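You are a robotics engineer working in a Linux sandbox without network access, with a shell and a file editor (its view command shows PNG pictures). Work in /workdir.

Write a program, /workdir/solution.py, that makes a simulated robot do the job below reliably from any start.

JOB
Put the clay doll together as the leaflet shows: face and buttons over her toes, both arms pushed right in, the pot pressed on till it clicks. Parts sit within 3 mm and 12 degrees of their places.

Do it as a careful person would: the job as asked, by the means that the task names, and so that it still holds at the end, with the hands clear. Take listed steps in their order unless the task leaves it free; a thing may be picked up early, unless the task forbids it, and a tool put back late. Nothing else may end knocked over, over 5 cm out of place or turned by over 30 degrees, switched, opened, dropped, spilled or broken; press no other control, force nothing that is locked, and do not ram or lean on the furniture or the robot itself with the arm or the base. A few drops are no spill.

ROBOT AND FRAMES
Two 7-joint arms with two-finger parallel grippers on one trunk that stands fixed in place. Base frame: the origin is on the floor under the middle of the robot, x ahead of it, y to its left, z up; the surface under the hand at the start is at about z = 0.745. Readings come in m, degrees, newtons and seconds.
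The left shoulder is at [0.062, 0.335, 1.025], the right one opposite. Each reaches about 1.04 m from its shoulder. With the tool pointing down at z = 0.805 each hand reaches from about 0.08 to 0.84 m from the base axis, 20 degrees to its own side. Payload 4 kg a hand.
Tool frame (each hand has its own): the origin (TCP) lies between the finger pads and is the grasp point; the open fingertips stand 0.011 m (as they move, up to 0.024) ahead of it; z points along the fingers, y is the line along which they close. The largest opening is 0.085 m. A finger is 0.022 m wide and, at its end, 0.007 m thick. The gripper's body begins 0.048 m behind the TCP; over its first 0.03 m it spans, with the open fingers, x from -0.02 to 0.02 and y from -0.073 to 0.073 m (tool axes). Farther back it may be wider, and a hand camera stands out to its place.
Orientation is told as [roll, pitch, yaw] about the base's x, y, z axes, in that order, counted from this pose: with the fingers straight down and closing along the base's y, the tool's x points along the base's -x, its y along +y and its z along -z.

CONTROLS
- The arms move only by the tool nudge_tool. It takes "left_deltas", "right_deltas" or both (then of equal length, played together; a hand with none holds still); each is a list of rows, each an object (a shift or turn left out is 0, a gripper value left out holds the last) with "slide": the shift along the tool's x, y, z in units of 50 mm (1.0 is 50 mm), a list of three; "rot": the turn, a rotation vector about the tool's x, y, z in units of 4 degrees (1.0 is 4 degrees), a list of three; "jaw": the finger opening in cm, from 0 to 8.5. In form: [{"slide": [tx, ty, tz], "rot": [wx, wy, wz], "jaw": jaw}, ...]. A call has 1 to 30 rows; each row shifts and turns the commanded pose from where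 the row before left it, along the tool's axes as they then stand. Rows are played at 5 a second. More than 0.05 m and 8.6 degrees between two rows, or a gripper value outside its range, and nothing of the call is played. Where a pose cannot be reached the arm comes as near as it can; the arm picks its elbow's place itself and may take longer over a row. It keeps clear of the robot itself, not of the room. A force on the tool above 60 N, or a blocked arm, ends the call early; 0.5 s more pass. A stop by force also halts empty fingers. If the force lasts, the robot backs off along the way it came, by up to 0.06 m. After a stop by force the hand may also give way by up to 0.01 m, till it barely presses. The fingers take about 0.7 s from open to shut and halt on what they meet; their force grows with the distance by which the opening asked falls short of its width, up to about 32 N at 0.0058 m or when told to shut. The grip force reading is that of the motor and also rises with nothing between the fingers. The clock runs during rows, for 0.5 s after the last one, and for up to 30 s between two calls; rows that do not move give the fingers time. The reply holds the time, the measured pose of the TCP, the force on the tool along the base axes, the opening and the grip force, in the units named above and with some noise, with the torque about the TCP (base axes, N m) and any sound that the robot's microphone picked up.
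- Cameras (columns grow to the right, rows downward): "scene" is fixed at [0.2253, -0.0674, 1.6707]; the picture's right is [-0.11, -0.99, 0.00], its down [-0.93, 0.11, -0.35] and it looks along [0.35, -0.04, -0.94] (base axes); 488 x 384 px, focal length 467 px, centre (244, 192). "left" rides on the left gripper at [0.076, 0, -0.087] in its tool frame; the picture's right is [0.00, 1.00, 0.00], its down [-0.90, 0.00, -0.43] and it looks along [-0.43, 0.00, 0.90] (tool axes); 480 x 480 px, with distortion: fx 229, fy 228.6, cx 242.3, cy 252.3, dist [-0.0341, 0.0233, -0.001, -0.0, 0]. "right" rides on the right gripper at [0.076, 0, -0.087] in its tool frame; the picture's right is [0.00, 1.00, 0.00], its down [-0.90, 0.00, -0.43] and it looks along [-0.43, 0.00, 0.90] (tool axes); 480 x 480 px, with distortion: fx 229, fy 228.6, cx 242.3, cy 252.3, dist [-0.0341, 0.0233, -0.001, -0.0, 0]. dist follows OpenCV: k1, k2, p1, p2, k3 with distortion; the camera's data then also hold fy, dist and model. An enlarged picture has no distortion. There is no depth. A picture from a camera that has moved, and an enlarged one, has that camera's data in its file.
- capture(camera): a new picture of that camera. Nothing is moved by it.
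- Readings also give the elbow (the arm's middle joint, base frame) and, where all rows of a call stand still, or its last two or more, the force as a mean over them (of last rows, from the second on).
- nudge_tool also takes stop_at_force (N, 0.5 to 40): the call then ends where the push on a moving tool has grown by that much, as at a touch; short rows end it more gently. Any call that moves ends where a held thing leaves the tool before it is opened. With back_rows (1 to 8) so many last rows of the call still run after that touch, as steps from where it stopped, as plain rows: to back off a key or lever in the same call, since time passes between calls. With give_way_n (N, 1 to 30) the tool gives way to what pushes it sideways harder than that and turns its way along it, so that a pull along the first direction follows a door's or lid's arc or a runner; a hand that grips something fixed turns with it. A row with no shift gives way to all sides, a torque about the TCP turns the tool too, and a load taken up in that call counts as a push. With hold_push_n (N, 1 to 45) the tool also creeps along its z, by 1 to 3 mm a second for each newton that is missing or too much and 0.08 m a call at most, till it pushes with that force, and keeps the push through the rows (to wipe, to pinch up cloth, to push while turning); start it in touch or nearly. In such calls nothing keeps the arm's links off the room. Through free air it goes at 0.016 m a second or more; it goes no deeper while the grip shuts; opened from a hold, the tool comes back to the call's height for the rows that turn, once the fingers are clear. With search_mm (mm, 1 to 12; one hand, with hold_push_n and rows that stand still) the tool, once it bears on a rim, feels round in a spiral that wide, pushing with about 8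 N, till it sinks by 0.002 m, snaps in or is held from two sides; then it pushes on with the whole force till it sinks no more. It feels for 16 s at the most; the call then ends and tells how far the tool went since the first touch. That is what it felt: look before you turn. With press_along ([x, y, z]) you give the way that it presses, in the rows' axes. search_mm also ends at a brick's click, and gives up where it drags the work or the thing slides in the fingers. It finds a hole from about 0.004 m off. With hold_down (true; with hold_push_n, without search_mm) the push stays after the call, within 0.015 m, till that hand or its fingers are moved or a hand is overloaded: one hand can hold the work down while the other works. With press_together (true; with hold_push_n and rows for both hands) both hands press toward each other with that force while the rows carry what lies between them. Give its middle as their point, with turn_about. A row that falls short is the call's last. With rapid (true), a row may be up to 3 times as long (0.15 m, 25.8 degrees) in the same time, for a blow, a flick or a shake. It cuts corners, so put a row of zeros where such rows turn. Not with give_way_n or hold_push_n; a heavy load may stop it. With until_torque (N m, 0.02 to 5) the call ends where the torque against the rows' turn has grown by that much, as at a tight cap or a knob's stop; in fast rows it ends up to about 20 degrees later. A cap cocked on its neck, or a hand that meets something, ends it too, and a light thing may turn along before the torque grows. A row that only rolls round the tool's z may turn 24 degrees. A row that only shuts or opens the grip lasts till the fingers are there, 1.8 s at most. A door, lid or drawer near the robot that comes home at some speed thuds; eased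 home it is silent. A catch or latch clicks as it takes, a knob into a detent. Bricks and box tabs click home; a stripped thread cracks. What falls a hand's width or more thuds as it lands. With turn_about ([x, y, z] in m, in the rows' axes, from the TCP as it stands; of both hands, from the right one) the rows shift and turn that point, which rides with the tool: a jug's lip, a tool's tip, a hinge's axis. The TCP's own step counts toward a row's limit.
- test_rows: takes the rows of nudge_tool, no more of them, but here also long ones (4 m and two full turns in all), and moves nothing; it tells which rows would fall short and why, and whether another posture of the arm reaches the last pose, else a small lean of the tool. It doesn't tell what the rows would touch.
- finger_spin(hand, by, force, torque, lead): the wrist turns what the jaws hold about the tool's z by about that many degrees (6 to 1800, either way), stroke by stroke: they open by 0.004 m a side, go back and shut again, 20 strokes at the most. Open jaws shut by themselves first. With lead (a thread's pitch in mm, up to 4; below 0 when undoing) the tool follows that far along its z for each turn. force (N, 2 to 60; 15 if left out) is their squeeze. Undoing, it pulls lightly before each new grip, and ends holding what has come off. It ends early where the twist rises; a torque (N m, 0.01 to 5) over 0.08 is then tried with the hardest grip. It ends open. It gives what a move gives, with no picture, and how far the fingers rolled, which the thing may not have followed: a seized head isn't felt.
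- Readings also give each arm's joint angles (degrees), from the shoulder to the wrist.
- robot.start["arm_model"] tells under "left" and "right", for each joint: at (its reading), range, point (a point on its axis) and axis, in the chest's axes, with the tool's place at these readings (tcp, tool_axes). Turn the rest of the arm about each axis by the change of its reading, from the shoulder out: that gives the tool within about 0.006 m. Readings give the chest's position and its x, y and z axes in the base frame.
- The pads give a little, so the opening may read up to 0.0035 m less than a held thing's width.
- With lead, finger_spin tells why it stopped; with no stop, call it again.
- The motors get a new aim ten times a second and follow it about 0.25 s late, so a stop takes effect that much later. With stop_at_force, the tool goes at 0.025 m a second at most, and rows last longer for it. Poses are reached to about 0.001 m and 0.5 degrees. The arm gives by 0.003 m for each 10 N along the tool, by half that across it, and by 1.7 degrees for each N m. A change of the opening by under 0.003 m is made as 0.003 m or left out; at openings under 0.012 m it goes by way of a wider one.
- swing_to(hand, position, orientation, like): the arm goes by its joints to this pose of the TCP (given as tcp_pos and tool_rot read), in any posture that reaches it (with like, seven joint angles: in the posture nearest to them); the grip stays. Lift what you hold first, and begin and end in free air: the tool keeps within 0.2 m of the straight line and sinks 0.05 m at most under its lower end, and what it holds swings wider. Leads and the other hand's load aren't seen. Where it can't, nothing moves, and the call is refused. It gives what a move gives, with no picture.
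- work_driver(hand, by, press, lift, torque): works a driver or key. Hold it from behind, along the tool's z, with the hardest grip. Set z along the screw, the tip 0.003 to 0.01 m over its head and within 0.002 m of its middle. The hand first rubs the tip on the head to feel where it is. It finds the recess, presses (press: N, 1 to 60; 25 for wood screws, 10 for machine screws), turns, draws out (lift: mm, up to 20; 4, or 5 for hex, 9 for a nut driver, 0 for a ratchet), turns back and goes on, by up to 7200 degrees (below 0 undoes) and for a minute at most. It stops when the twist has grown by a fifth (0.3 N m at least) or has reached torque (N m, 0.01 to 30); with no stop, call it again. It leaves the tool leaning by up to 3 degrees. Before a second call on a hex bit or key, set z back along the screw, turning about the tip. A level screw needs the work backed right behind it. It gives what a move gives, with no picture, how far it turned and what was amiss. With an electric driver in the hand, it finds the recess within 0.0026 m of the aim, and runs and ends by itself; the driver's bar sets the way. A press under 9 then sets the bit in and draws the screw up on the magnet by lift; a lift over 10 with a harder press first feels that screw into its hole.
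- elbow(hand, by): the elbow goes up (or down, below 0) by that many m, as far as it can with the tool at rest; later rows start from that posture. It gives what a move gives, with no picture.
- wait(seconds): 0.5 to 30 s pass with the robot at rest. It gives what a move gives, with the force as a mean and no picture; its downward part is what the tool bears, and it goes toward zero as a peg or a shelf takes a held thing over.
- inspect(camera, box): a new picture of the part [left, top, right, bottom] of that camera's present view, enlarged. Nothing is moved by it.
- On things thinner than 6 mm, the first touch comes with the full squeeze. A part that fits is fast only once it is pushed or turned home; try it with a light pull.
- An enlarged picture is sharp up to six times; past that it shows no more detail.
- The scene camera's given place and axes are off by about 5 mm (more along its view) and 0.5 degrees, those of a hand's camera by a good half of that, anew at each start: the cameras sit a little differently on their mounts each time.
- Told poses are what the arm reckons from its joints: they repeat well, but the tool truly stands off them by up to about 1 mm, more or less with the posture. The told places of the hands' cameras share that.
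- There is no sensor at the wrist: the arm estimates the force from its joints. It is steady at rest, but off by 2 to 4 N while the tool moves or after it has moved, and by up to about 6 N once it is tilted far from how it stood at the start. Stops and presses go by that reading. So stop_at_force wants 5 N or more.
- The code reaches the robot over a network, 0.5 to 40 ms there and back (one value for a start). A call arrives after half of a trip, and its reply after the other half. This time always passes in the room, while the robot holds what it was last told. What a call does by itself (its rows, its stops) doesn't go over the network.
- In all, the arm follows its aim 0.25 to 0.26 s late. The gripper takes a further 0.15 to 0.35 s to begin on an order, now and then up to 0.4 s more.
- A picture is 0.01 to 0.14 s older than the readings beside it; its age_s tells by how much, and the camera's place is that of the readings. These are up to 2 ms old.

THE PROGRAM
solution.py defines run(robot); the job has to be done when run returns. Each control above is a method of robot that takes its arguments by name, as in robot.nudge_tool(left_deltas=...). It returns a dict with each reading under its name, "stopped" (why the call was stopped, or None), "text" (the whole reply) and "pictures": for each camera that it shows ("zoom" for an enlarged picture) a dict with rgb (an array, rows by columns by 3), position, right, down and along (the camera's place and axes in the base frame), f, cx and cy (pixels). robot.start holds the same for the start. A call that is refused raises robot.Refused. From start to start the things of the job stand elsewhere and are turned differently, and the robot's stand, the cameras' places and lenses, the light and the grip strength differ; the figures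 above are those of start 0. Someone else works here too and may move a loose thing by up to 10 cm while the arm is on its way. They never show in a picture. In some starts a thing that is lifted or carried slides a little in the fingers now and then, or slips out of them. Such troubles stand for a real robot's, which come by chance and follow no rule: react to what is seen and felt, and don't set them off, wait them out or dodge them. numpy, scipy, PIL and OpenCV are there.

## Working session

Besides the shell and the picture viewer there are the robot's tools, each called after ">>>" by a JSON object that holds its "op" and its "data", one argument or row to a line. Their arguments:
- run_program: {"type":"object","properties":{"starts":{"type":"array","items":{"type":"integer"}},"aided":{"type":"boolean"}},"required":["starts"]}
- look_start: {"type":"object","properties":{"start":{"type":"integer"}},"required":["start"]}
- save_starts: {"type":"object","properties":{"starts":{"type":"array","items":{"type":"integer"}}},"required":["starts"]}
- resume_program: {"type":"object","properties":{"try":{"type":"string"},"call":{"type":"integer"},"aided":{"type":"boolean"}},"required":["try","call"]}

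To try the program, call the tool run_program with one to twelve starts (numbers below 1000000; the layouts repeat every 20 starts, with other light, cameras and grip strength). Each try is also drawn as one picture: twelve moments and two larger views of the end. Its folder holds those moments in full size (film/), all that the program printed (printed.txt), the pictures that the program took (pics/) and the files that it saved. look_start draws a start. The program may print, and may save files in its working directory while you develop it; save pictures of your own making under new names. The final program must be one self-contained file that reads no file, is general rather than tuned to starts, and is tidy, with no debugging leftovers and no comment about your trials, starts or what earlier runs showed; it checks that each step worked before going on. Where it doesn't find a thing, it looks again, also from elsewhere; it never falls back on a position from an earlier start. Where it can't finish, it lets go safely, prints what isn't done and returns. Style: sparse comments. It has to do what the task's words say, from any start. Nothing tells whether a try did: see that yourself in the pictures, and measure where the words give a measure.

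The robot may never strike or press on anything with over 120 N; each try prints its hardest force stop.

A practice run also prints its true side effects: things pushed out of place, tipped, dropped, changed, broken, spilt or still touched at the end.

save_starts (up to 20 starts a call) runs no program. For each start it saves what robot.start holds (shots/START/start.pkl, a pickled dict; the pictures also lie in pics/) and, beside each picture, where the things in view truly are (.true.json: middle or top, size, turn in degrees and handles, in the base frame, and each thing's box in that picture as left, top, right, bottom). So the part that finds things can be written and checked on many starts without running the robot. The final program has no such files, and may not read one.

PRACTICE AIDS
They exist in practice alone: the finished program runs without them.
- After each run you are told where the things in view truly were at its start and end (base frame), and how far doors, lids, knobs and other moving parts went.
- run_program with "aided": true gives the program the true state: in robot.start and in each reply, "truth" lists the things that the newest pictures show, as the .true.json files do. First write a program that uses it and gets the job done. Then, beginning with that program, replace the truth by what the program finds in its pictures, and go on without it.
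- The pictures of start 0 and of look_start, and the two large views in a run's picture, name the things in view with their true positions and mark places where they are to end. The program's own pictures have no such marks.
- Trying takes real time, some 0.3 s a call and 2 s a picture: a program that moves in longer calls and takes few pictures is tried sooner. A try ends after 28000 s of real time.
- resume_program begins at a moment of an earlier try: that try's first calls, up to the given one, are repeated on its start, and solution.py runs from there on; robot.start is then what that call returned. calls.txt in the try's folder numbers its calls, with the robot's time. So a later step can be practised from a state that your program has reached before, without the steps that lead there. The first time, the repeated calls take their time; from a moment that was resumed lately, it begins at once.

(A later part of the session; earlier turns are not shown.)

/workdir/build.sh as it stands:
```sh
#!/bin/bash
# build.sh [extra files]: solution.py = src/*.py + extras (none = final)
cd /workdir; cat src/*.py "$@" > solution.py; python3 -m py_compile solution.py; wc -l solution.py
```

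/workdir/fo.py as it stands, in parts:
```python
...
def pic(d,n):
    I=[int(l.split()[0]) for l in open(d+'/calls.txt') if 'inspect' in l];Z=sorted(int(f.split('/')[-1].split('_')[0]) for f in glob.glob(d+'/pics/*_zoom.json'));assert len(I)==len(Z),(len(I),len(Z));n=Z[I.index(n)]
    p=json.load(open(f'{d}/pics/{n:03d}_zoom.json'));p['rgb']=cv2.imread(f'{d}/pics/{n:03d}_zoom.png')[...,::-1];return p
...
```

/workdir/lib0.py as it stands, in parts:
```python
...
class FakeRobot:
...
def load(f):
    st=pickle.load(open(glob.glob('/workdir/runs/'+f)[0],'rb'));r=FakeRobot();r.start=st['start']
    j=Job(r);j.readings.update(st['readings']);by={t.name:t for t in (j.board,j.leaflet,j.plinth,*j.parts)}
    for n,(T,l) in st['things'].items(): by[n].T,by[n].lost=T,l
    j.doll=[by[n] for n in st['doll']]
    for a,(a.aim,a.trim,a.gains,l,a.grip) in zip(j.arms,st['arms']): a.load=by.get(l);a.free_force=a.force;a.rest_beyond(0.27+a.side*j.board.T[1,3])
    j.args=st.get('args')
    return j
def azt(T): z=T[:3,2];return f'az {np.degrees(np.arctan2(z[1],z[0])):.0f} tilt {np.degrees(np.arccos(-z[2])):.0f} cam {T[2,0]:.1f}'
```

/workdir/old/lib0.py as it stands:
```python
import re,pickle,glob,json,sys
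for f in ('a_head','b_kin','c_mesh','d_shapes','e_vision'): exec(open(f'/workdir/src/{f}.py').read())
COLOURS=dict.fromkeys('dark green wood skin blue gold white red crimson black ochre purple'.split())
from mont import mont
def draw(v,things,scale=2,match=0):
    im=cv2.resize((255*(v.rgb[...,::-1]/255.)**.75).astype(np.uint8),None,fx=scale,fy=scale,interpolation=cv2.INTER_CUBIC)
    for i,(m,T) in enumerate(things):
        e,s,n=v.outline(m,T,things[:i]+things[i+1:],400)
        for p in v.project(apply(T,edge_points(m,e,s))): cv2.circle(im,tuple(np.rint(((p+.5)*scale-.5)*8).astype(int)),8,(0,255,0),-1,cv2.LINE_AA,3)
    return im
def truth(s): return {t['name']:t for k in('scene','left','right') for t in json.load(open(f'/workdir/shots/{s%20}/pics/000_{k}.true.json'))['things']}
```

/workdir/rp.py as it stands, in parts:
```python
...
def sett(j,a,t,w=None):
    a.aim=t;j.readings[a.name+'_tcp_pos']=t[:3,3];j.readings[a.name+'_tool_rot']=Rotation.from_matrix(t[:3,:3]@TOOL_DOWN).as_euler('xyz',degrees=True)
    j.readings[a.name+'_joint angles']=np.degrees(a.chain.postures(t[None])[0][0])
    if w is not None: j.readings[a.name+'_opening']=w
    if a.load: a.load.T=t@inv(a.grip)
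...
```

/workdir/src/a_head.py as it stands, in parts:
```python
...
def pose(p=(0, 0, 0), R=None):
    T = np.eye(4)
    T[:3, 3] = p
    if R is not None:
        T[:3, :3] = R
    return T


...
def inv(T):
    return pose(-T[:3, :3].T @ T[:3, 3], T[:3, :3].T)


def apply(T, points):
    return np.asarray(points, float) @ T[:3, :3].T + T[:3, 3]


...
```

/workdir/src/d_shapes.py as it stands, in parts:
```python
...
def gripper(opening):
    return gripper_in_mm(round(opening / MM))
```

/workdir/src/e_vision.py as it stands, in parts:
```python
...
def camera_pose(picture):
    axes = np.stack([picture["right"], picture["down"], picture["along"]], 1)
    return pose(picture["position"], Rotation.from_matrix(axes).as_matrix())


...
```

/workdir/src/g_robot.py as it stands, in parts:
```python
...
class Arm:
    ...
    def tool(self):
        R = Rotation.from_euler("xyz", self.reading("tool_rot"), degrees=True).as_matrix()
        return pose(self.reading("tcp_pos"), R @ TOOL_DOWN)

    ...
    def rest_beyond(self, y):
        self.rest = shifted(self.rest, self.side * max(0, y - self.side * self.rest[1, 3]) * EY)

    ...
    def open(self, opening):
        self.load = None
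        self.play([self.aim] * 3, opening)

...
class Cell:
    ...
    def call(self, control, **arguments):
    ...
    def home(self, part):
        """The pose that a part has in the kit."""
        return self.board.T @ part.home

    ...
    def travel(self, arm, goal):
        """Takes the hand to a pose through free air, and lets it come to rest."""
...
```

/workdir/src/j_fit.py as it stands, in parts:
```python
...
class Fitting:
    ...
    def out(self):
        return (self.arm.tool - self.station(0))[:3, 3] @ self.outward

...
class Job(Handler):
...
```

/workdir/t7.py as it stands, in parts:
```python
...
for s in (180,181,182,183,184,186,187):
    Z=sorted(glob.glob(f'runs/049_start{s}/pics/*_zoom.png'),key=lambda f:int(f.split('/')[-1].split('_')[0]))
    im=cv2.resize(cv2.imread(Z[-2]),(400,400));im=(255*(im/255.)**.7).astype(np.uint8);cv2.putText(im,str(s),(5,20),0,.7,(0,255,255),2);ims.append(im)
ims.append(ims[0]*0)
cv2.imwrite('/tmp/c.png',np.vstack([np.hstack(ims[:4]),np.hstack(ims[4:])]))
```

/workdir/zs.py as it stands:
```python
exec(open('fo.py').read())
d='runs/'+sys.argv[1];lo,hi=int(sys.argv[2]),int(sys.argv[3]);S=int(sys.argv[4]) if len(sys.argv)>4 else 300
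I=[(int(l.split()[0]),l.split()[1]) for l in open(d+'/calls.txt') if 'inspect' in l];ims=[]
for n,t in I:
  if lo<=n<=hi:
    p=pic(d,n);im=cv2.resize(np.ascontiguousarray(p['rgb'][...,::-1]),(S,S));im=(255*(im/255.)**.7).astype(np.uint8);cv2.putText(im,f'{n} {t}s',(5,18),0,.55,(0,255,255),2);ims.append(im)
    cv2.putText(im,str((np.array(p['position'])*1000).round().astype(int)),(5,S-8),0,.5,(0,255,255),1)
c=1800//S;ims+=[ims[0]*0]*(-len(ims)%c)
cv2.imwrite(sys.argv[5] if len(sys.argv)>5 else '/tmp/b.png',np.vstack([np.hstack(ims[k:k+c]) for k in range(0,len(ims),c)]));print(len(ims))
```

>>> {"op": "run_program", "data": {
  "starts": [210,214,195,196,197,198,199,200]
}}

```text
start 210: the program ran to its end; ended at 1256 s after 806 calls; force stops 0; side effects: none; picture: runs/057_start210/film.png
truly, at the start (base frame, m): doll skirt middle [0.678, 0.09, 0.788], turned -90.0 degrees; doll belt middle [0.573, 0.17, 0.767], turned -90.0 degrees; doll bodice middle [0.678, 0.17, 0.779], turned -90.0 degrees; doll necklace middle [0.573, 0.09, 0.766], turned -90.0 degrees; doll head middle [0.723, -0.033, 0.772], turned 175.0 degrees; head pad middle [0.573, -0.24, 0.766], turned -90.0 degrees; raised arm middle [0.678, -0.214, 0.83], turned -90.0 degrees; lowered arm middle [0.67, -0.253, 0.789], turned -90.0 degrees; doll pot middle [0.767, -0.185, 0.76], turned 93.0 degrees; doll plinth middle [0.628, -0.035, 0.835], turned -90.0 degrees; doll board middle [0.628, -0.035, 0.778], turned -90.0 degrees
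truly, at the end (base frame, m): doll skirt middle [0.628, -0.038, 0.794], turned -89.0 degrees; doll belt middle [0.628, -0.038, 0.823], turned -89.0 degrees; doll bodice middle [0.628, -0.038, 0.843], turned -89.0 degrees; doll necklace middle [0.628, -0.038, 0.862], turned -89.0 degrees; doll head middle [0.633, -0.038, 0.883], turned -89.0 degrees; raised arm middle [0.629, -0.015, 0.876], turned -90.0 degrees; lowered arm middle [0.62, -0.06, 0.834], turned -88.0 degrees; doll pot middle [0.628, -0.038, 0.92], turned -135.0 degrees; doll plinth middle [0.628, -0.038, 0.835], turned -90.0 degrees; doll board middle [0.628, -0.035, 0.778], turned -90.0 degrees; orange t-shirt middle [0.771, 0.405, 0.777], its own corners (two of the hem, then the upper outer ends) [[0.692, 0.4, 0.746], [0.764, 0.408, 0.746], [0.82, 0.306, 0.746], [0.716, 0.482, 0.746]], the middle of its top edge [0.855, 0.382, 0.75], 20% lying open
The doll is together.

start 214: the program ran to its end; ended at 1269 s after 801 calls; force stops 0; side effects: none; picture: runs/057_start214/film.png
truly, at the start (base frame, m): doll skirt middle [0.678, 0.19, 0.788], turned -90.0 degrees; doll belt middle [0.573, 0.27, 0.767], turned -90.0 degrees; doll bodice middle [0.678, 0.27, 0.779], turned -90.0 degrees; doll necklace middle [0.573, 0.19, 0.766], turned -90.0 degrees; doll head middle [0.63, -0.039, 0.772], turned 161.0 degrees; head pad middle [0.573, -0.14, 0.766], turned -90.0 degrees; raised arm middle [0.678, -0.114, 0.83], turned -90.0 degrees; lowered arm middle [0.67, -0.153, 0.789], turned -90.0 degrees; doll pot middle [0.747, 0.022, 0.767], turned 97.0 degrees; doll plinth middle [0.628, 0.065, 0.835], turned -90.0 degrees; doll board middle [0.628, 0.065, 0.778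], turned -90.0 degrees
truly, at the end (base frame, m): doll skirt middle [0.627, 0.067, 0.794], turned -91.0 degrees; doll belt middle [0.628, 0.067, 0.823], turned -91.0 degrees; doll bodice middle [0.627, 0.067, 0.843], turned -91.0 degrees; doll necklace middle [0.627, 0.067, 0.862], turned -91.0 degrees; doll head middle [0.632, 0.067, 0.883], turned -91.0 degrees; raised arm middle [0.629, 0.09, 0.876], turned -92.0 degrees; lowered arm middle [0.618, 0.046, 0.835], turned -94.0 degrees; doll pot middle [0.628, 0.067, 0.92], turned 115.0 degrees; doll plinth middle [0.628, 0.067, 0.835], turned -91.0 degrees; doll board middle [0.628, 0.065, 0.778], turned -90.0 degrees; orange t-shirt middle [0.771, 0.505, 0.777], its own corners (two of the hem, then the upper outer ends) [[0.692, 0.5, 0.746], [0.764, 0.508, 0.746], [0.82, 0.406, 0.746], [0.716, 0.582, 0.746]], the middle of its top edge [0.855, 0.482, 0.75], 20% lying open
The doll is together.

start 195: the program ran to its end; ended at 1208 s after 771 calls; force stops 0; side effects: none; picture: runs/057_start195/film.png
truly, at the start (base frame, m): doll skirt middle [0.578, 0.14, 0.788], turned -90.0 degrees; doll belt middle [0.473, 0.22, 0.767], turned -90.0 degrees; doll bodice middle [0.578, 0.22, 0.779], turned -90.0 degrees; doll necklace middle [0.473, 0.14, 0.766], turned -90.0 degrees; doll head middle [0.435, -0.1, 0.772], turned -55.0 degrees; head pad middle [0.473, -0.19, 0.766], turned -90.0 degrees; raised arm middle [0.578, -0.164, 0.83], turned -90.0 degrees; lowered arm middle [0.57, -0.203, 0.789], turned -90.0 degrees; doll pot middle [0.536, -0.107, 0.767], turned -34.0 degrees; doll plinth middle [0.528, 0.015, 0.835], turned -90.0 degrees; doll board middle [0.528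, 0.015, 0.778], turned -90.0 degrees
truly, at the end (base frame, m): doll skirt middle [0.529, 0.015, 0.794], turned -89.0 degrees; doll belt middle [0.529, 0.015, 0.823], turned -89.0 degrees; doll bodice middle [0.529, 0.015, 0.843], turned -91.0 degrees; doll necklace middle [0.529, 0.015, 0.862], turned -91.0 degrees; doll head middle [0.534, 0.015, 0.883], turned -91.0 degrees; raised arm middle [0.531, 0.039, 0.876], turned -94.0 degrees; lowered arm middle [0.521, -0.007, 0.835], turned -90.0 degrees; doll pot middle [0.529, 0.015, 0.92], turned 60.0 degrees; orange t-shirt middle [0.671, 0.455, 0.777], its own corners (two of the hem, then the upper outer ends) [[0.592, 0.45, 0.746], [0.664, 0.458, 0.746], [0.72, 0.356, 0.746], [0.616, 0.532, 0.746]], the middle of its top edge [0.755, 0.432, 0.75], 20% lying open; doll plinth middle [0.529, 0.015, 0.835], turned -89.0 degrees; doll board middle [0.528, 0.015, 0.778], turned -90.0 degrees
The doll is together.

start 196: the program ran to its end; ended at 1273 s after 824 calls; force stops 0; side effects: none; picture: runs/057_start196/film.png
truly, at the start (base frame, m): doll skirt middle [0.528, -0.01, 0.788], turned -90.0 degrees; doll belt middle [0.423, 0.07, 0.767], turned -90.0 degrees; doll bodice middle [0.528, 0.07, 0.779], turned -90.0 degrees; doll necklace middle [0.423, -0.01, 0.766], turned -90.0 degrees; doll head middle [0.444, -0.269, 0.773], turned -127.0 degrees; head pad middle [0.423, -0.34, 0.766], turned -90.0 degrees; raised arm middle [0.528, -0.314, 0.83], turned -90.0 degrees; lowered arm middle [0.52, -0.353, 0.789], turned -90.0 degrees; doll pot middle [0.592, -0.244, 0.767], turned -46.0 degrees; doll plinth middle [0.478, -0.135, 0.835], turned -90.0 degrees; doll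 board middle [0.478, -0.135, 0.778], turned -90.0 degrees; doll leaflet middle [0.749, -0.099, 0.878], turned -96.0 degrees; orange t-shirt middle [0.621, 0.304, 0.777], its own corners (two of the hem, then the upper outer ends) [[0.542, 0.3, 0.746], [0.614, 0.308, 0.746], [0.67, 0.206, 0.746], [0.566, 0.381, 0.746]], the middle of its top edge [0.705, 0.282, 0.75], 20% lying open
truly, at the end (base frame, m): doll skirt middle [0.476, -0.136, 0.794], turned -93.0 degrees; doll belt middle [0.476, -0.136, 0.823], turned -93.0 degrees; doll bodice middle [0.476, -0.136, 0.843], turned -92.0 degrees; doll necklace middle [0.476, -0.136, 0.862], turned -91.0 degrees; doll head middle [0.481, -0.137, 0.883], turned -91.0 degrees; head pad middle [0.476, -0.136, 0.903], turned -90.0 degrees; raised arm middle [0.477, -0.114, 0.877], turned -90.0 degrees; lowered arm middle [0.467, -0.158, 0.834], turned -92.0 degrees; doll pot middle [0.476, -0.136, 0.92], turned -39.0 degrees; orange t-shirt middle [0.621, 0.304, 0.777], its own corners (two of the hem, then the upper outer ends) [[0.542, 0.3, 0.746], [0.614, 0.308, 0.746], [0.67, 0.206, 0.746], [0.566, 0.381, 0.746]], the middle of its top edge [0.705, 0.282, 0.75], 20% lying open; doll plinth middle [0.476, -0.136, 0.835], turned -92.0 degrees; doll board middle [0.478, -0.135, 0.778], turned -90.0 degrees
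The doll is together.

start 197: the program ran to its end; ended at 1615 s after 893 calls; force stops 0; side effects: none; picture: runs/057_start197/film.png
truly, at the start (base frame, m): doll skirt middle [0.678, 0.09, 0.788], turned -90.0 degrees; doll belt middle [0.573, 0.17, 0.767], turned -90.0 degrees; doll bodice middle [0.678, 0.17, 0.779], turned -90.0 degrees; doll necklace middle [0.573, 0.09, 0.766], turned -90.0 degrees; doll head middle [0.378, 0.168, 0.761], turned 3.0 degrees; head pad middle [0.573, -0.24, 0.766], turned -90.0 degrees; raised arm middle [0.678, -0.214, 0.83], turned -90.0 degrees; lowered arm middle [0.67, -0.253, 0.789], turned -90.0 degrees; doll pot middle [0.726, -0.094, 0.767], turned -173.0 degrees; doll plinth middle [0.628, -0.035, 0.835], turned -90.0 degrees; doll board middle [0.628, -0.035, 0.778], turned -90.0 degrees
truly, at the end (base frame, m): doll skirt middle [0.623, -0.034, 0.794], turned -90.0 degrees; doll belt middle [0.623, -0.034, 0.823], turned -90.0 degrees; doll bodice middle [0.623, -0.034, 0.843], turned -90.0 degrees; doll necklace middle [0.623, -0.034, 0.862], turned -90.0 degrees; doll head middle [0.628, -0.034, 0.883], turned -90.0 degrees; raised arm middle [0.624, -0.011, 0.876], turned -93.0 degrees; lowered arm middle [0.615, -0.056, 0.835], turned -90.0 degrees; doll pot middle [0.623, -0.034, 0.92], turned -167.0 degrees; doll plinth middle [0.623, -0.034, 0.835], turned -89.0 degrees; doll board middle [0.628, -0.035, 0.778], turned -90.0 degrees; orange t-shirt middle [0.785, 0.399, 0.775], its own corners (two of the hem, then the upper outer ends) [[0.698, 0.375, 0.747], [0.776, 0.393, 0.747], [0.832, 0.3, 0.746], [0.715, 0.481, 0.746]], the middle of its top edge [0.861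, 0.382, 0.75], 22% lying open
The doll is together.

start 198: the program ran to its end; ended at 1327 s after 839 calls; force stops 0; side effects: none; picture: runs/057_start198/film.png
truly, at the start (base frame, m): doll skirt middle [0.528, 0.04, 0.788], turned -90.0 degrees; doll belt middle [0.423, 0.12, 0.767], turned -90.0 degrees; doll bodice middle [0.528, 0.12, 0.779], turned -90.0 degrees; doll necklace middle [0.423, 0.04, 0.766], turned -90.0 degrees; doll head middle [0.627, -0.165, 0.761], turned -91.0 degrees; head pad middle [0.423, -0.29, 0.766], turned -90.0 degrees; raised arm middle [0.528, -0.264, 0.83], turned -90.0 degrees; lowered arm middle [0.52, -0.303, 0.789], turned -90.0 degrees; doll pot middle [0.504, -0.182, 0.767], turned 115.0 degrees; orange t-shirt middle [0.621, 0.355, 0.777], its own corners (two of the hem, then the upper outer ends) [[0.542, 0.35, 0.746], [0.614, 0.358, 0.746], [0.67, 0.256, 0.746], [0.566, 0.432, 0.746]], the middle of its top edge [0.705, 0.332, 0.75], 20% lying open; doll leaflet middle [0.754, -0.03, 0.878], turned -93.0 degrees; doll plinth middle [0.478, -0.085, 0.835], turned -90.0 degrees; doll board middle [0.478, -0.085, 0.778], turned -90.0 degrees
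truly, at the end (base frame, m): doll skirt middle [0.479, -0.085, 0.794], turned -91.0 degrees; doll belt middle [0.479, -0.085, 0.823], turned -91.0 degrees; doll bodice middle [0.48, -0.085, 0.843], turned -91.0 degrees; doll necklace middle [0.48, -0.085, 0.862], turned -91.0 degrees; doll head middle [0.484, -0.085, 0.883], turned -91.0 degrees; head pad middle [0.479, -0.085, 0.903], turned -93.0 degrees; raised arm middle [0.481, -0.062, 0.876], turned -94.0 degrees; lowered arm middle [0.471, -0.107, 0.835], turned -91.0 degrees; doll pot middle [0.479, -0.086, 0.92], turned 64.0 degrees; orange t-shirt middle [0.621, 0.355, 0.777], its own corners (two of the hem, then the upper outer ends) [[0.542, 0.35, 0.746], [0.614, 0.358, 0.746], [0.67, 0.256, 0.746], [0.566, 0.432, 0.746]], the middle of its top edge [0.705, 0.332, 0.75], 20% lying open; doll plinth middle [0.479, -0.086, 0.835], turned -90.0 degrees; doll board middle [0.478, -0.085, 0.778], turned -90.0 degrees
Trying again: the pot isn't where it was.
The doll is together.

start 199: the program ran to its end; ended at 1235 s after 810 calls; force stops 0; side effects: none; picture: runs/057_start199/film.png
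truly, at the start (base frame, m): doll skirt middle [0.528, 0.09, 0.788], turned -90.0 degrees; doll belt middle [0.423, 0.17, 0.767], turned -90.0 degrees; doll bodice middle [0.528, 0.17, 0.779], turned -90.0 degrees; doll necklace middle [0.423, 0.09, 0.766], turned -90.0 degrees; doll head middle [0.28, -0.148, 0.76], turned -6.0 degrees; head pad middle [0.423, -0.24, 0.766], turned -90.0 degrees; raised arm middle [0.528, -0.214, 0.83], turned -90.0 degrees; lowered arm middle [0.52, -0.253, 0.789], turned -90.0 degrees; doll pot middle [0.586, -0.133, 0.767], turned 77.0 degrees; doll leaflet middle [0.743, 0.031, 0.878], turned -92.0 degrees; doll plinth middle [0.478, -0.035, 0.835], turned -90.0 degrees; doll board middle [0.478, -0.035, 0.778], turned -90.0 degrees; orange t-shirt middle [0.621, 0.405, 0.777], its own corners (two of the hem, then the upper outer ends) [[0.542, 0.4, 0.746], [0.614, 0.408, 0.746], [0.67, 0.306, 0.746], [0.566, 0.482, 0.746]], the middle of its top edge [0.705, 0.382, 0.75], 20% lying open
truly, at the end (base frame, m): doll skirt middle [0.482, -0.035, 0.794], turned -87.0 degrees; doll belt middle [0.481, -0.035, 0.823], turned -87.0 degrees; doll bodice middle [0.481, -0.035, 0.843], turned -90.0 degrees; doll necklace middle [0.481, -0.035, 0.862], turned -90.0 degrees; doll head middle [0.486, -0.035, 0.883], turned -90.0 degrees; head pad middle [0.481, -0.035, 0.903], turned -89.0 degrees; raised arm middle [0.482, -0.012, 0.876], turned -94.0 degrees; lowered arm middle [0.474, -0.058, 0.835], turned -86.0 degrees; doll pot middle [0.481, -0.035, 0.92], turned 73.0 degrees; orange t-shirt middle [0.621, 0.405, 0.777], its own corners (two of the hem, then the upper outer ends) [[0.542, 0.4, 0.746], [0.614, 0.408,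 0.746], [0.67, 0.306, 0.746], [0.566, 0.482, 0.746]], the middle of its top edge [0.705, 0.382, 0.75], 20% lying open; doll plinth middle [0.481, -0.035, 0.835], turned -88.0 degrees; doll board middle [0.478, -0.035, 0.778], turned -90.0 degrees; doll leaflet middle [0.743, 0.031, 0.878], turned -92.0 degrees
The doll is together.

start 200: the program ran to its end; ended at 1405 s after 839 calls; force stops 0; side effects: none; picture: runs/057_start200/film.png
truly, at the start (base frame, m): doll skirt middle [0.628, 0.04, 0.788], turned -90.0 degrees; doll belt middle [0.523, 0.12, 0.767], turned -90.0 degrees; doll bodice middle [0.628, 0.12, 0.779], turned -90.0 degrees; doll necklace middle [0.523, 0.04, 0.766], turned -90.0 degrees; doll head middle [0.48, -0.193, 0.772], turned 12.0 degrees; head pad middle [0.523, -0.29, 0.766], turned -90.0 degrees; raised arm middle [0.628, -0.264, 0.83], turned -90.0 degrees; lowered arm middle [0.62, -0.303, 0.789], turned -90.0 degrees; doll pot middle [0.681, -0.128, 0.767], turned -16.0 degrees; doll plinth middle [0.578, -0.085, 0.835], turned -90.0 degrees; doll board middle [0.578, -0.085, 0.778], turned -90.0 degrees; orange t-shirt middle [0.721, 0.355, 0.777], its own corners (two of the hem, then the upper outer ends) [[0.642, 0.35, 0.746], [0.714, 0.358, 0.746], [0.77, 0.256, 0.746], [0.666, 0.432, 0.746]], the middle of its top edge [0.805, 0.332, 0.75], 20% lying open; doll leaflet middle [0.854, -0.045, 0.878], turned -82.0 degrees
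truly, at the end (base frame, m): doll skirt middle [0.578, -0.087, 0.794], turned 179.0 degrees; doll belt middle [0.578, -0.086, 0.823], turned -91.0 degrees; doll bodice middle [0.577, -0.086, 0.843], turned -92.0 degrees; doll necklace middle [0.577, -0.086, 0.862], turned -91.0 degrees; doll head middle [0.582, -0.086, 0.883], turned -92.0 degrees; raised arm middle [0.579, -0.063, 0.876], turned -95.0 degrees; lowered arm middle [0.569, -0.109, 0.835], turned -88.0 degrees; doll pot middle [0.577, -0.086, 0.92], turned -18.0 degrees; orange t-shirt middle [0.721, 0.355, 0.777], its own corners (two of the hem, then the upper outer ends) [[0.642, 0.35, 0.746], [0.714, 0.358, 0.746], [0.77, 0.256, 0.746], [0.666, 0.432, 0.746]], the middle of its top edge [0.805, 0.332, 0.75], 20% lying open; doll plinth middle [0.577, -0.086, 0.835], turned -91.0 degrees; doll board middle [0.578, -0.085, 0.778], turned -90.0 degrees
The doll is together.
```

```bash
cd /workdir
cat > fin.py <<'EOF'
exec(open('fo.py').read())
ims=[]
for d in sorted(sum((glob.glob('runs/'+p) for p in sys.argv[1:]),[])):
    Z=sorted(glob.glob(d+'/pics/*_zoom.png'),key=lambda f:int(f.split('/')[-1].split('_')[0]))
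    im=cv2.resize(cv2.imread(Z[-2]),(400,400));im=(255*(im/255.)**.7).astype(np.uint8);cv2.putText(im,d[5:],(5,20),0,.6,(0,255,255),2);ims.append(im)
ims+=[ims[0]*0]*(-len(ims)%4)
cv2.imwrite('/tmp/c.png',np.vstack([np.hstack(ims[k:k+4]) for k in range(0,len(ims),4)]))
EOF
./py fin.py '057_*'; head -c 1500 runs/057_start197/calls.txt
```

```text
1 1.8 s nudge_tool
2 3.7 s nudge_tool
3 8.7 s swing_to
4 13.4 s swing_to
5 15.5 s nudge_tool
6 15.6 s inspect
7 17.3 s nudge_tool
8 17.3 s inspect
9 19.1 s nudge_tool
10 19.1 s inspect
11 23.2 s nudge_tool
12 23.2 s inspect
13 25.0 s nudge_tool
14 25.0 s inspect
15 26.8 s nudge_tool
16 26.8 s inspect
17 29.6 s nudge_tool
18 30.8 s nudge_tool
19 30.8 s capture
20 30.8 s capture
21 30.9 s capture
22 37.4 s nudge_tool
23 37.4 s capture
24 37.5 s inspect
25 37.5 s inspect
26 37.5 s inspect
27 37.6 s inspect
28 37.6 s inspect
29 44.3 s nudge_tool
30 44.3 s capture
31 44.4 s inspect
32 44.4 s inspect
33 44.4 s inspect
34 44.5 s inspect
35 44.5 s inspect
36 51.1 s nudge_tool
37 54.2 s nudge_tool
38 58.5 s nudge_tool
39 58.5 s capture
40 58.5 s inspect
41 58.6 s inspect
42 58.6 s inspect
43 58.6 s inspect
44 58.7 s inspect
45 58.7 s inspect
46 65.4 s nudge_tool
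47 66.9 s nudge_tool
48 67.0 s capture
49 67.0 s inspect
50 67.0 s inspect
51 67.1 s inspect
52 67.1 s inspect
53 67.2 s inspect
54 67.2 s inspect
55 73.9 s nudge_tool
56 77.0 s nudge_tool
57 78.7 s capture
58 78.8 s capture
59 78.8 s capture
60 85.6 s nudge_tool
61 85.6 s inspect
62 87.2 s nudge_tool
63 93.7 s nudge_tool
64 95.0 s nudge_tool
65 98.2 s nudge_tool
66 98.2 s inspect
67 114.0 s nudge_tool
68 120.7 s nudge_tool
69 122.3 s nudge_tool
70 122.3 s inspect
71 129.1 s nudge_tool
72 131.0 s nudge_tool
73 131.0 s inspect
74 147.7 s nudge_tool
75 150.4 s nudge_tool
76 157.1 s nudge_tool
77 158.4 s nudge_tool
78 158.5 s ins
```

View /tmp/c.png

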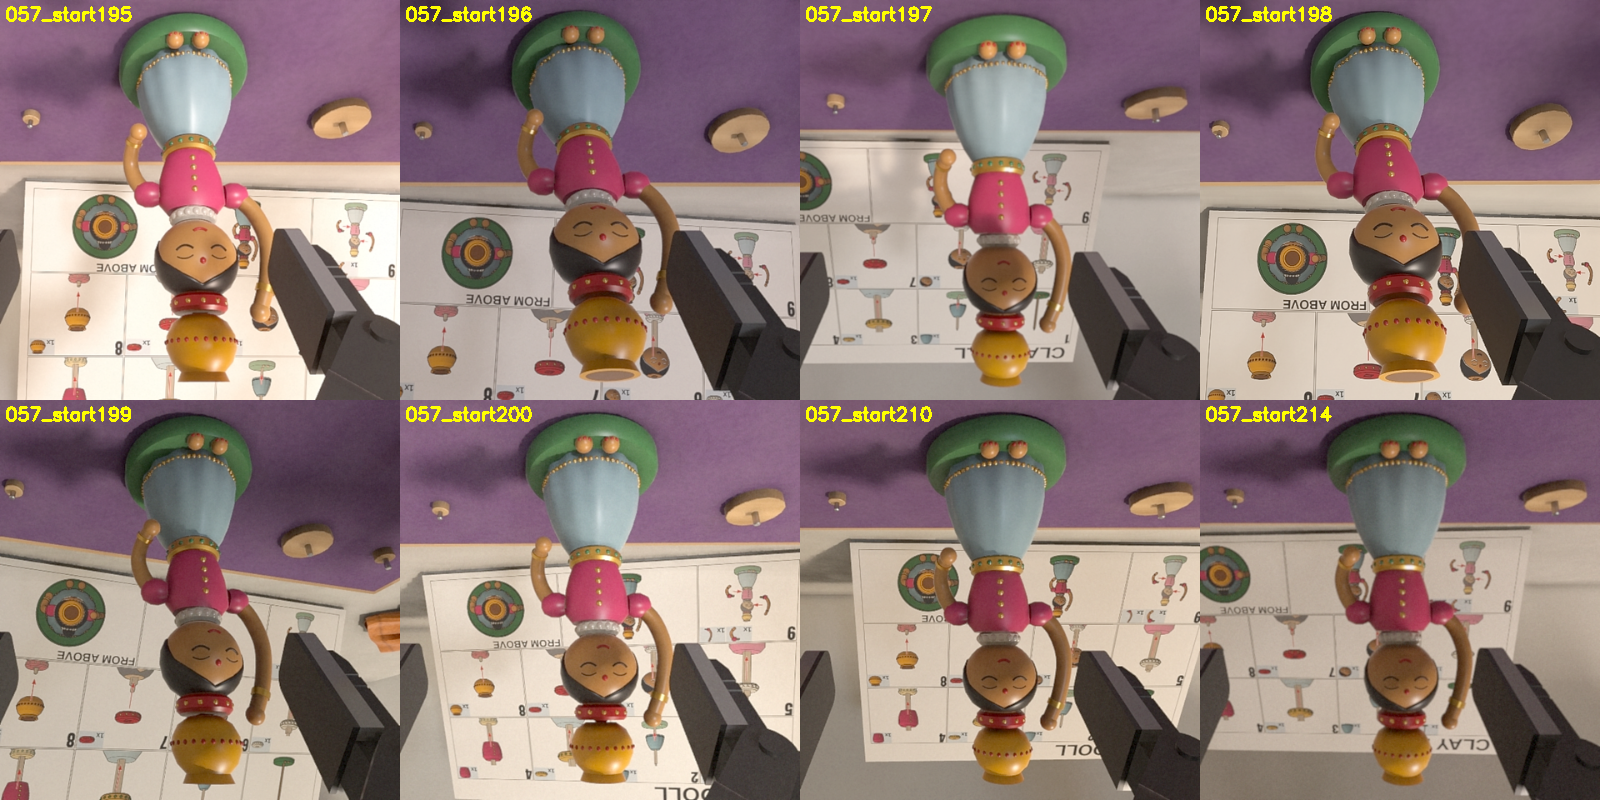

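View /workdir/runs/057_start197/film.png

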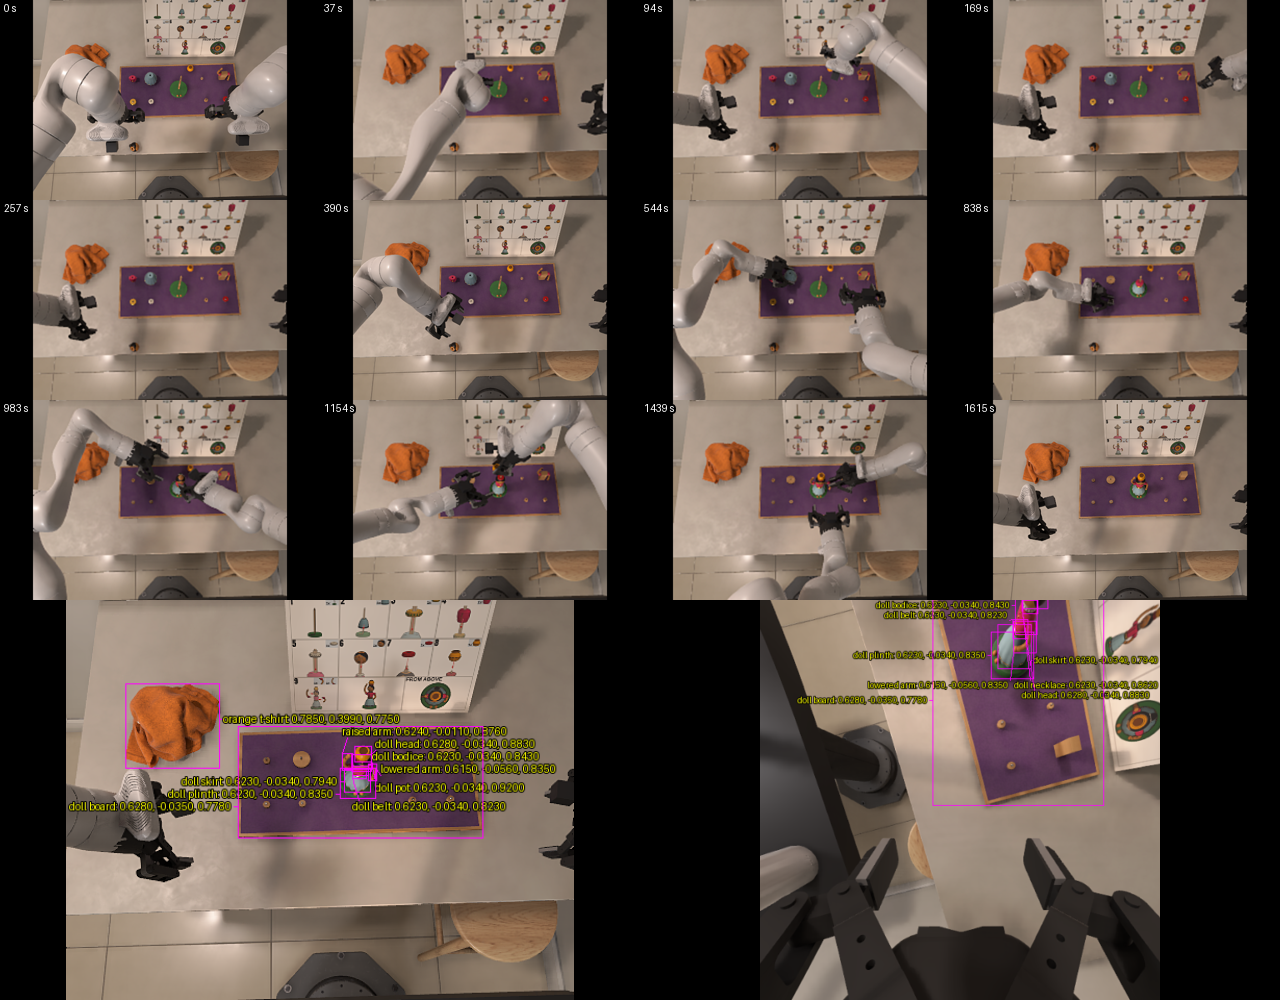

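```bash
cd /workdir && cat > t17.py <<'EOF'
exec(open('fo.py').read())
d='runs/057_start197';r=FakeRobot();r.start=pickle.load(open('shots/17/start.pkl','rb'));j=Job(r);a=j.arms[0]
for l in open(d+'/calls.txt'):
    n=int(l.split()[0])
    if 57<n<175 and 'inspect' in l:
        q=pic(d,n);C=camera_pose(q);T=C@inv(a.mount);V=apply(T,gripper(.085).mesh.vertices);k=V[:,2].argmin()
        print(l.strip(),'tcp',T[:3,3].round(3)*1000,azt(T),'lowest',V[k]*1000)
EOF
./py t17.py; ./py zs.py 057_start197 58 165 225
```

```text
61 85.6 s inspect tcp [ 703. -108.  874.] az 0 tilt 25 cam 0.4 lowest [ 697.9  -156.64  859.01]
66 98.2 s inspect tcp [ 689. -107.  869.] az 0 tilt 15 cam -0.3 lowest [ 681.37 -156.26  855.94]
70 122.3 s inspect tcp [731. 343. 874.] az -60 tilt 25 cam 0.4 lowest [686.2  323.23 859.  ]
73 131.0 s inspect tcp [715. 347. 869.] az -45 tilt 15 cam -0.3 lowest [743.95 386.96 855.34]
78 158.5 s inspect tcp [ 678. -305.  874.] az 105 tilt 25 cam 0.4 lowest [ 727.22 -297.76  859.44]
81 168.7 s inspect tcp [ 637. -307.  869.] az 44 tilt 15 cam -0.3 lowest [ 597.36 -277.59  855.72]
89 195.7 s inspect tcp [720. 347. 874.] az -45 tilt 25 cam 0.4 lowest [681.58 316.61 859.69]
92 204.3 s inspect tcp [710. 358. 870.] az -45 tilt 15 cam -0.3 lowest [669.82 328.9  856.06]
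96 229.2 s inspect tcp [ 704. -105.  874.] az -0 tilt 25 cam 0.4 lowest [698.29 -56.34 859.45]
101 241.8 s inspect tcp [ 689. -105.  869.] az -1 tilt 15 cam -0.3 lowest [681.6  -56.26 855.61]
105 265.4 s inspect tcp [790. 317. 875.] az -45 tilt 25 cam 0.4 lowest [751.38 286.73 859.78]
108 274.1 s inspect tcp [780. 328. 869.] az -45 tilt 15 cam -0.3 lowest [739.43 298.85 855.64]
116 301.9 s inspect tcp [704. -95. 874.] az 0 tilt 25 cam 0.4 lowest [ 698.45 -144.41  858.9 ]
121 314.2 s inspect tcp [690. -95. 869.] az -0 tilt 15 cam -0.3 lowest [682.01 -45.93 855.98]
125 336.8 s inspect tcp [730. 337. 874.] az -44 tilt 25 cam 0.4 lowest [691.72 306.01 859.5 ]
128 345.0 s inspect tcp [719. 348. 870.] az -45 tilt 15 cam -0.3 lowest [678.83 318.66 856.25]
131 361.6 s inspect tcp [785. 317. 876.] az -44 tilt 25 cam 0.4 lowest [746.66 286.33 860.69]
134 370.1 s inspect tcp [774. 328. 870.] az -46 tilt 15 cam -0.3 lowest [803.39 367.72 856.12]
142 394.5 s inspect tcp [737. 320. 875.] az -44 tilt 25 cam 0.4 lowest [698.92 289.45 860.23]
145 402.9 s inspect tcp [726. 330. 869.] az -44 tilt 15 cam -0.3 lowest [686.17 300.89 855.61]
149 424.9 s inspect tcp [ 704. -105.  875.] az 0 tilt 25 cam 0.4 lowest [ 698.76 -154.42  860.3 ]
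154 437.4 s inspect tcp [ 690. -105.  870.] az -2 tilt 15 cam -0.3 lowest [682.85 -56.38 855.84]
157 458.1 s inspect tcp [390. 183. 875.] az -120 tilt 25 cam 0.4 lowest [350.29 212.72 859.99]
160 466.6 s inspect tcp [397. 197. 869.] az -121 tilt 15 cam -0.3 lowest [443.35 179.04 855.21]
167 490.2 s inspect tcp [ 694. -101.  873.] az -0 tilt 25 cam 0.4 lowest [689.12 -51.48 858.4 ]
169 494.9 s inspect tcp [ 726. -146.  867.] az 89 tilt 15 cam -0.3 lowest [ 676.67 -153.82  853.66]
24
```

View /tmp/b.png

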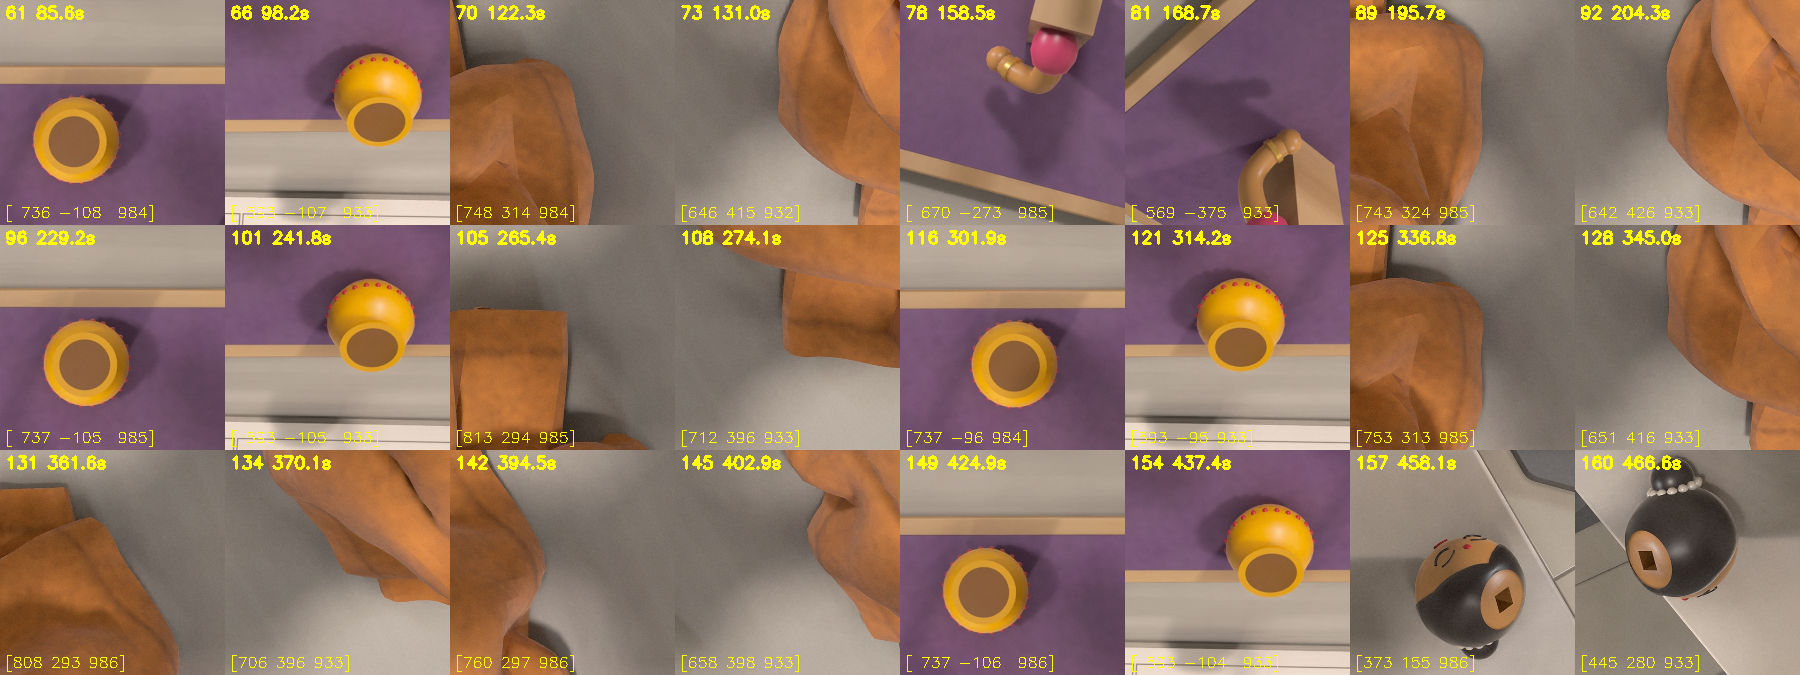

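```bash
cd /workdir && cat > t17.py <<'EOF'
exec(open('rp.py').read())
d='runs/057_start197';r=FakeRobot();r.start=pickle.load(open('shots/17/start.pkl','rb'));j=Job(r);a=j.arms[0]
j.board.T=j.plinth.T=pose((.628,-.035,.755));j.board.lost=j.plinth.lost=False
j.leaflet.T=pose((.83,-.07,.745));j.leaflet.lost=False
for p in j.parts: p.T=j.home(p);p.lost=False
for x in j.arms: x.rest_beyond(.27+x.side*-.035);sett(j,x,x.rest,.085)
P=lambda n:camera_pose(pic(d,n))@inv(a.mount)
def go(A,B,name):
    sett(j,a,A);out=[];a.play=lambda ps,jaw=None:(out.extend(ps),setattr(a,'aim',ps[-1]));j.travel(a,B)
    V=np.vstack([apply(T,gripper(.085).mesh.vertices) for T in out]);print(name,len(out),'tcp low',min(T[2,3] for T in out).round(3),'lowest',V[V[:,2].argmin()]*1000)
for m,n in((70,73),(89,92),(105,108),(125,128),(128,131),(131,134),(142,145)): go(P(m),P(n),(m,n))
for n in (70,105,142): go(a.rest,P(n),('rest',n))
for n in (73,108,134): go(P(n),a.rest,(n,'rest'))
EOF
./py t17.py
```

```text
(70, 73) 41 tcp low 0.862 lowest [694.95 374.56 835.33]
(89, 92) 30 tcp low 0.862 lowest [680.34 383.79 835.13]
(105, 108) 33 tcp low 0.855 lowest [747.04 357.42 828.75]
(125, 128) 30 tcp low 0.862 lowest [690.19 373.76 835.2 ]
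(128, 131) 35 tcp low 0.865 lowest [721.41 355.62 838.42]
(131, 134) 33 tcp low 0.855 lowest [741.51 357.26 829.21]
(142, 145) 33 tcp low 0.853 lowest [692.18 358.43 827.25]
('rest', 70) 35 tcp low 0.874 lowest [686.2  323.23 859.  ]
('rest', 105) 35 tcp low 0.875 lowest [751.38 286.73 859.78]
('rest', 142) 36 tcp low 0.875 lowest [698.92 289.45 860.23]
(73, 'rest') 40 tcp low 0.876 lowest [666.6  320.48 861.44]
(108, 'rest') 41 tcp low 0.878 lowest [730.26 304.63 863.09]
(134, 'rest') 41 tcp low 0.878 lowest [724.45 304.15 863.77]
```

```bash
cd /workdir && sed -n 120,137p runs/057_start197/calls.txt; ./py - <<'EOF'
exec(open('rp.py').read())
import base64,zlib
d='runs/057_start197';st=pickle.load(open('shots/17/start.pkl','rb'));r=FakeRobot();r.start=st;j=Job(r);a=j.arms[0]
G=camera_pose(pic(d,131))@inv(a.mount)
open('dev1.py','w').write(f'''
def run(robot):
    import pickle
    now=dict(robot.start);robot.start=pickle.load(open('/workdir/shots/17/start.pkl','rb'));j=Job(robot);a=j.arms[0]
    j.call('wait',seconds=0.5)
    j.board.T=j.plinth.T=pose((.628,-.035,.755));j.board.lost=j.plinth.lost=False
    j.leaflet.T=pose((.83,-.07,.745));j.leaflet.lost=False
    for p in j.parts: p.T=j.home(p);p.lost=False
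    for x in j.arms: x.aim=x.tool;x.rest_beyond(.27+x.side*-.035)
    play=a.play;out=[];a.play=lambda ps,jaw=None:(out.extend(ps),setattr(a,'aim',ps[-1]));A=a.aim
    j.travel(a,np.array({G.tolist()}));a.aim=A
    for k in range(0,len(out),4):
        V=apply(a.tool,gripper(.085).mesh.vertices)
        print(k,a.tool[:3,3].round(3),a.tool[:3,2].round(2),np.degrees(a.joints).round(),V[V[:,2].argmin()].round(3),a.force)
        j.call('inspect',camera='scene',box=[0,40,170,210]);play(out[k:k+4])
''')
EOF
grep -n "def make_gripper\|def gripper" -A26 src/d_shapes.py | head -50; grep -n "open(\|/workdir" dbg.py | head -5
```

```text
120 314.2 s nudge_tool
121 314.2 s inspect
122 328.3 s nudge_tool
123 335.0 s nudge_tool
124 336.7 s nudge_tool
125 336.8 s inspect
126 343.5 s nudge_tool
127 345.0 s nudge_tool
128 345.0 s inspect
129 359.7 s nudge_tool
130 361.6 s nudge_tool
131 361.6 s inspect
132 368.3 s nudge_tool
133 370.1 s nudge_tool
134 370.1 s inspect
135 384.3 s nudge_tool
136 386.8 s nudge_tool
137 389.6 s nudge_tool
154:def gripper_in_mm(opening):
155-    return Gripper(opening * MM)
156-
157-
158:def gripper(opening):
159-    return gripper_in_mm(round(opening / MM))
81:    pickle.dump(st,open(f"state_{D['calls']}.pkl",'wb'));tag and log('=== SAVED',tag)
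98:    for f in sorted(glob.glob('/workdir/runs/*/state_*.pkl'),key=os.path.getmtime)[::-1]:
99:        st=pickle.load(open(f,'rb'));r=st['readings']
110:    t=time.time();out=sys.stdout;sys.stdout=open('log.txt','w')
115:        print(' | '.join(l.strip()[:70].replace('Trying again: ','') for l in open('log.txt') if l[0] not in '[ ')[-500:],f'{time.time()-t:.0f}s cpu {time.process_time():.0f}s {resource.getrusage(0).ru_maxrss//1024}MB')
```

```bash
cd /workdir && sed -n 100,152p src/d_shapes.py; ./build.sh dev1.py
```

```text
def fingertip(opening):
    """How far the fingers' ends stand ahead of the TCP."""
    return np.sqrt(0.0575 ** 2 - (opening / 2 - 0.0056) ** 2) - 0.0331


class Gripper:
    """The hand at one opening, as prisms with rounded corners in the tool's frame; it is alike on both sides."""

    def __init__(self, opening):
        w, t = opening / MM / 2, fingertip(opening) / MM
        pad = [((-11, w, t - 37.3), (11, w + 6.6, t), 1, 0)]
        finger = [((-8, w + 6.6, t - 45), (8, w + 13.5, t - 5), 1, 0), ((-15, w - 1, -48), (15, w + 35, t - 38), 1, 0),
                  ((-20, w / 2 + 3.5, -48), (20, w + 14, t - 42), 1, 0)]
        body = [((-20, -74, -80), (20, 74, -47), 1, 0), ((-20, -64, -100), (20, 64, -80), 1, 0),
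                ((-39, -39, -135), (39, 39, -95), 2, 39), ((-48, -48, -260), (48, 48, -135), 2, 48),
                ((-68, -68, -365), (68, 68, -260), 2, 68), ((-54, -22, -122), (-28, 22, -81), 1, 0),
                ((62, -17, -120), (102, 17, -80), 1, 12), ((30, -8, -135), (75, 8, -105), 1, 0),
                ((30, -48, -170), (75, 48, -138), 1, 0)]

        low, high, axes, radii = zip(*pad, *finger, *body)
        low, high, radii = np.array(low) * MM, np.array(high) * MM, np.array(radii) * MM
        alongs = np.eye(3)[list(axes)]
        middles, halves = (low + high) / 2, (high - low) / 2 - (1 - alongs) * radii[:, None]
        self.middles, self.halves = (np.float32(values.T[..., None]) for values in (middles, halves))
        self.axes, self.radii = np.array(axes), radii
        self.margins = np.repeat([0.3, 1, 3, 5], [1, 1, 2, len(body)]) * MM
        pieces = []
        a = np.radians([1, 45, 89] + np.arange(0, 360, 90)[:, None]).reshape(-1, 1)
        for middle, half, along, radius in zip(middles, halves, alongs, radii):
            out = np.cos(a) * EX + np.sin(a) * np.cross(along, EX)
            ring = (half * np.sign(out) + radius * out)[::1 if radius else 3]
            ends = np.array([size * ring + end * half * along for size, end in ((0, -1), (1, -1), (1, 1), (0, 1))])
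            pieces += [((middle * [1, side, 1] + ends) / MM, "black") for side in ((1, -1) if middle[1] else (1,))]
        self.mesh = Mesh(*pieces)
        self.cloud = np.vstack([Mesh(*pieces[:4]).cloud(3 * MM), Mesh(*pieces[4:]).cloud(14 * MM)])

    def room(self, points):
        """How far the points, in the tool's frame, stay outside of the hand and its margins; FAR at the most."""
        x, y, z = points[:, 0], np.abs(points[:, 1]), points[:, 2]
        near = (z < 0.025 + FAR) & (y < 0.08 + FAR) & (np.abs(x) < np.where(z < -0.05, 0.105, 0.025) + FAR)
        d = np.abs(np.float32([x[near], y[near], z[near]])[:, None] - self.middles) - self.halves
        k, n = np.nonzero(d.max(0) < FAR + (self.radii + self.margins)[:, None])
        across = outside(d[0, k, n], d[3 - self.axes[k], k, n]) - self.radii[k]
        return (outside(across, d[self.axes[k], k, n]) - self.margins[k]).min(initial=FAR)


def outside(a, b):
    """The signed distance from a corner region, given those from its two sides."""
    return np.where((a > 0) & (b > 0), np.sqrt(a * a + b * b), np.maximum(a, b))


2207 solution.py
```

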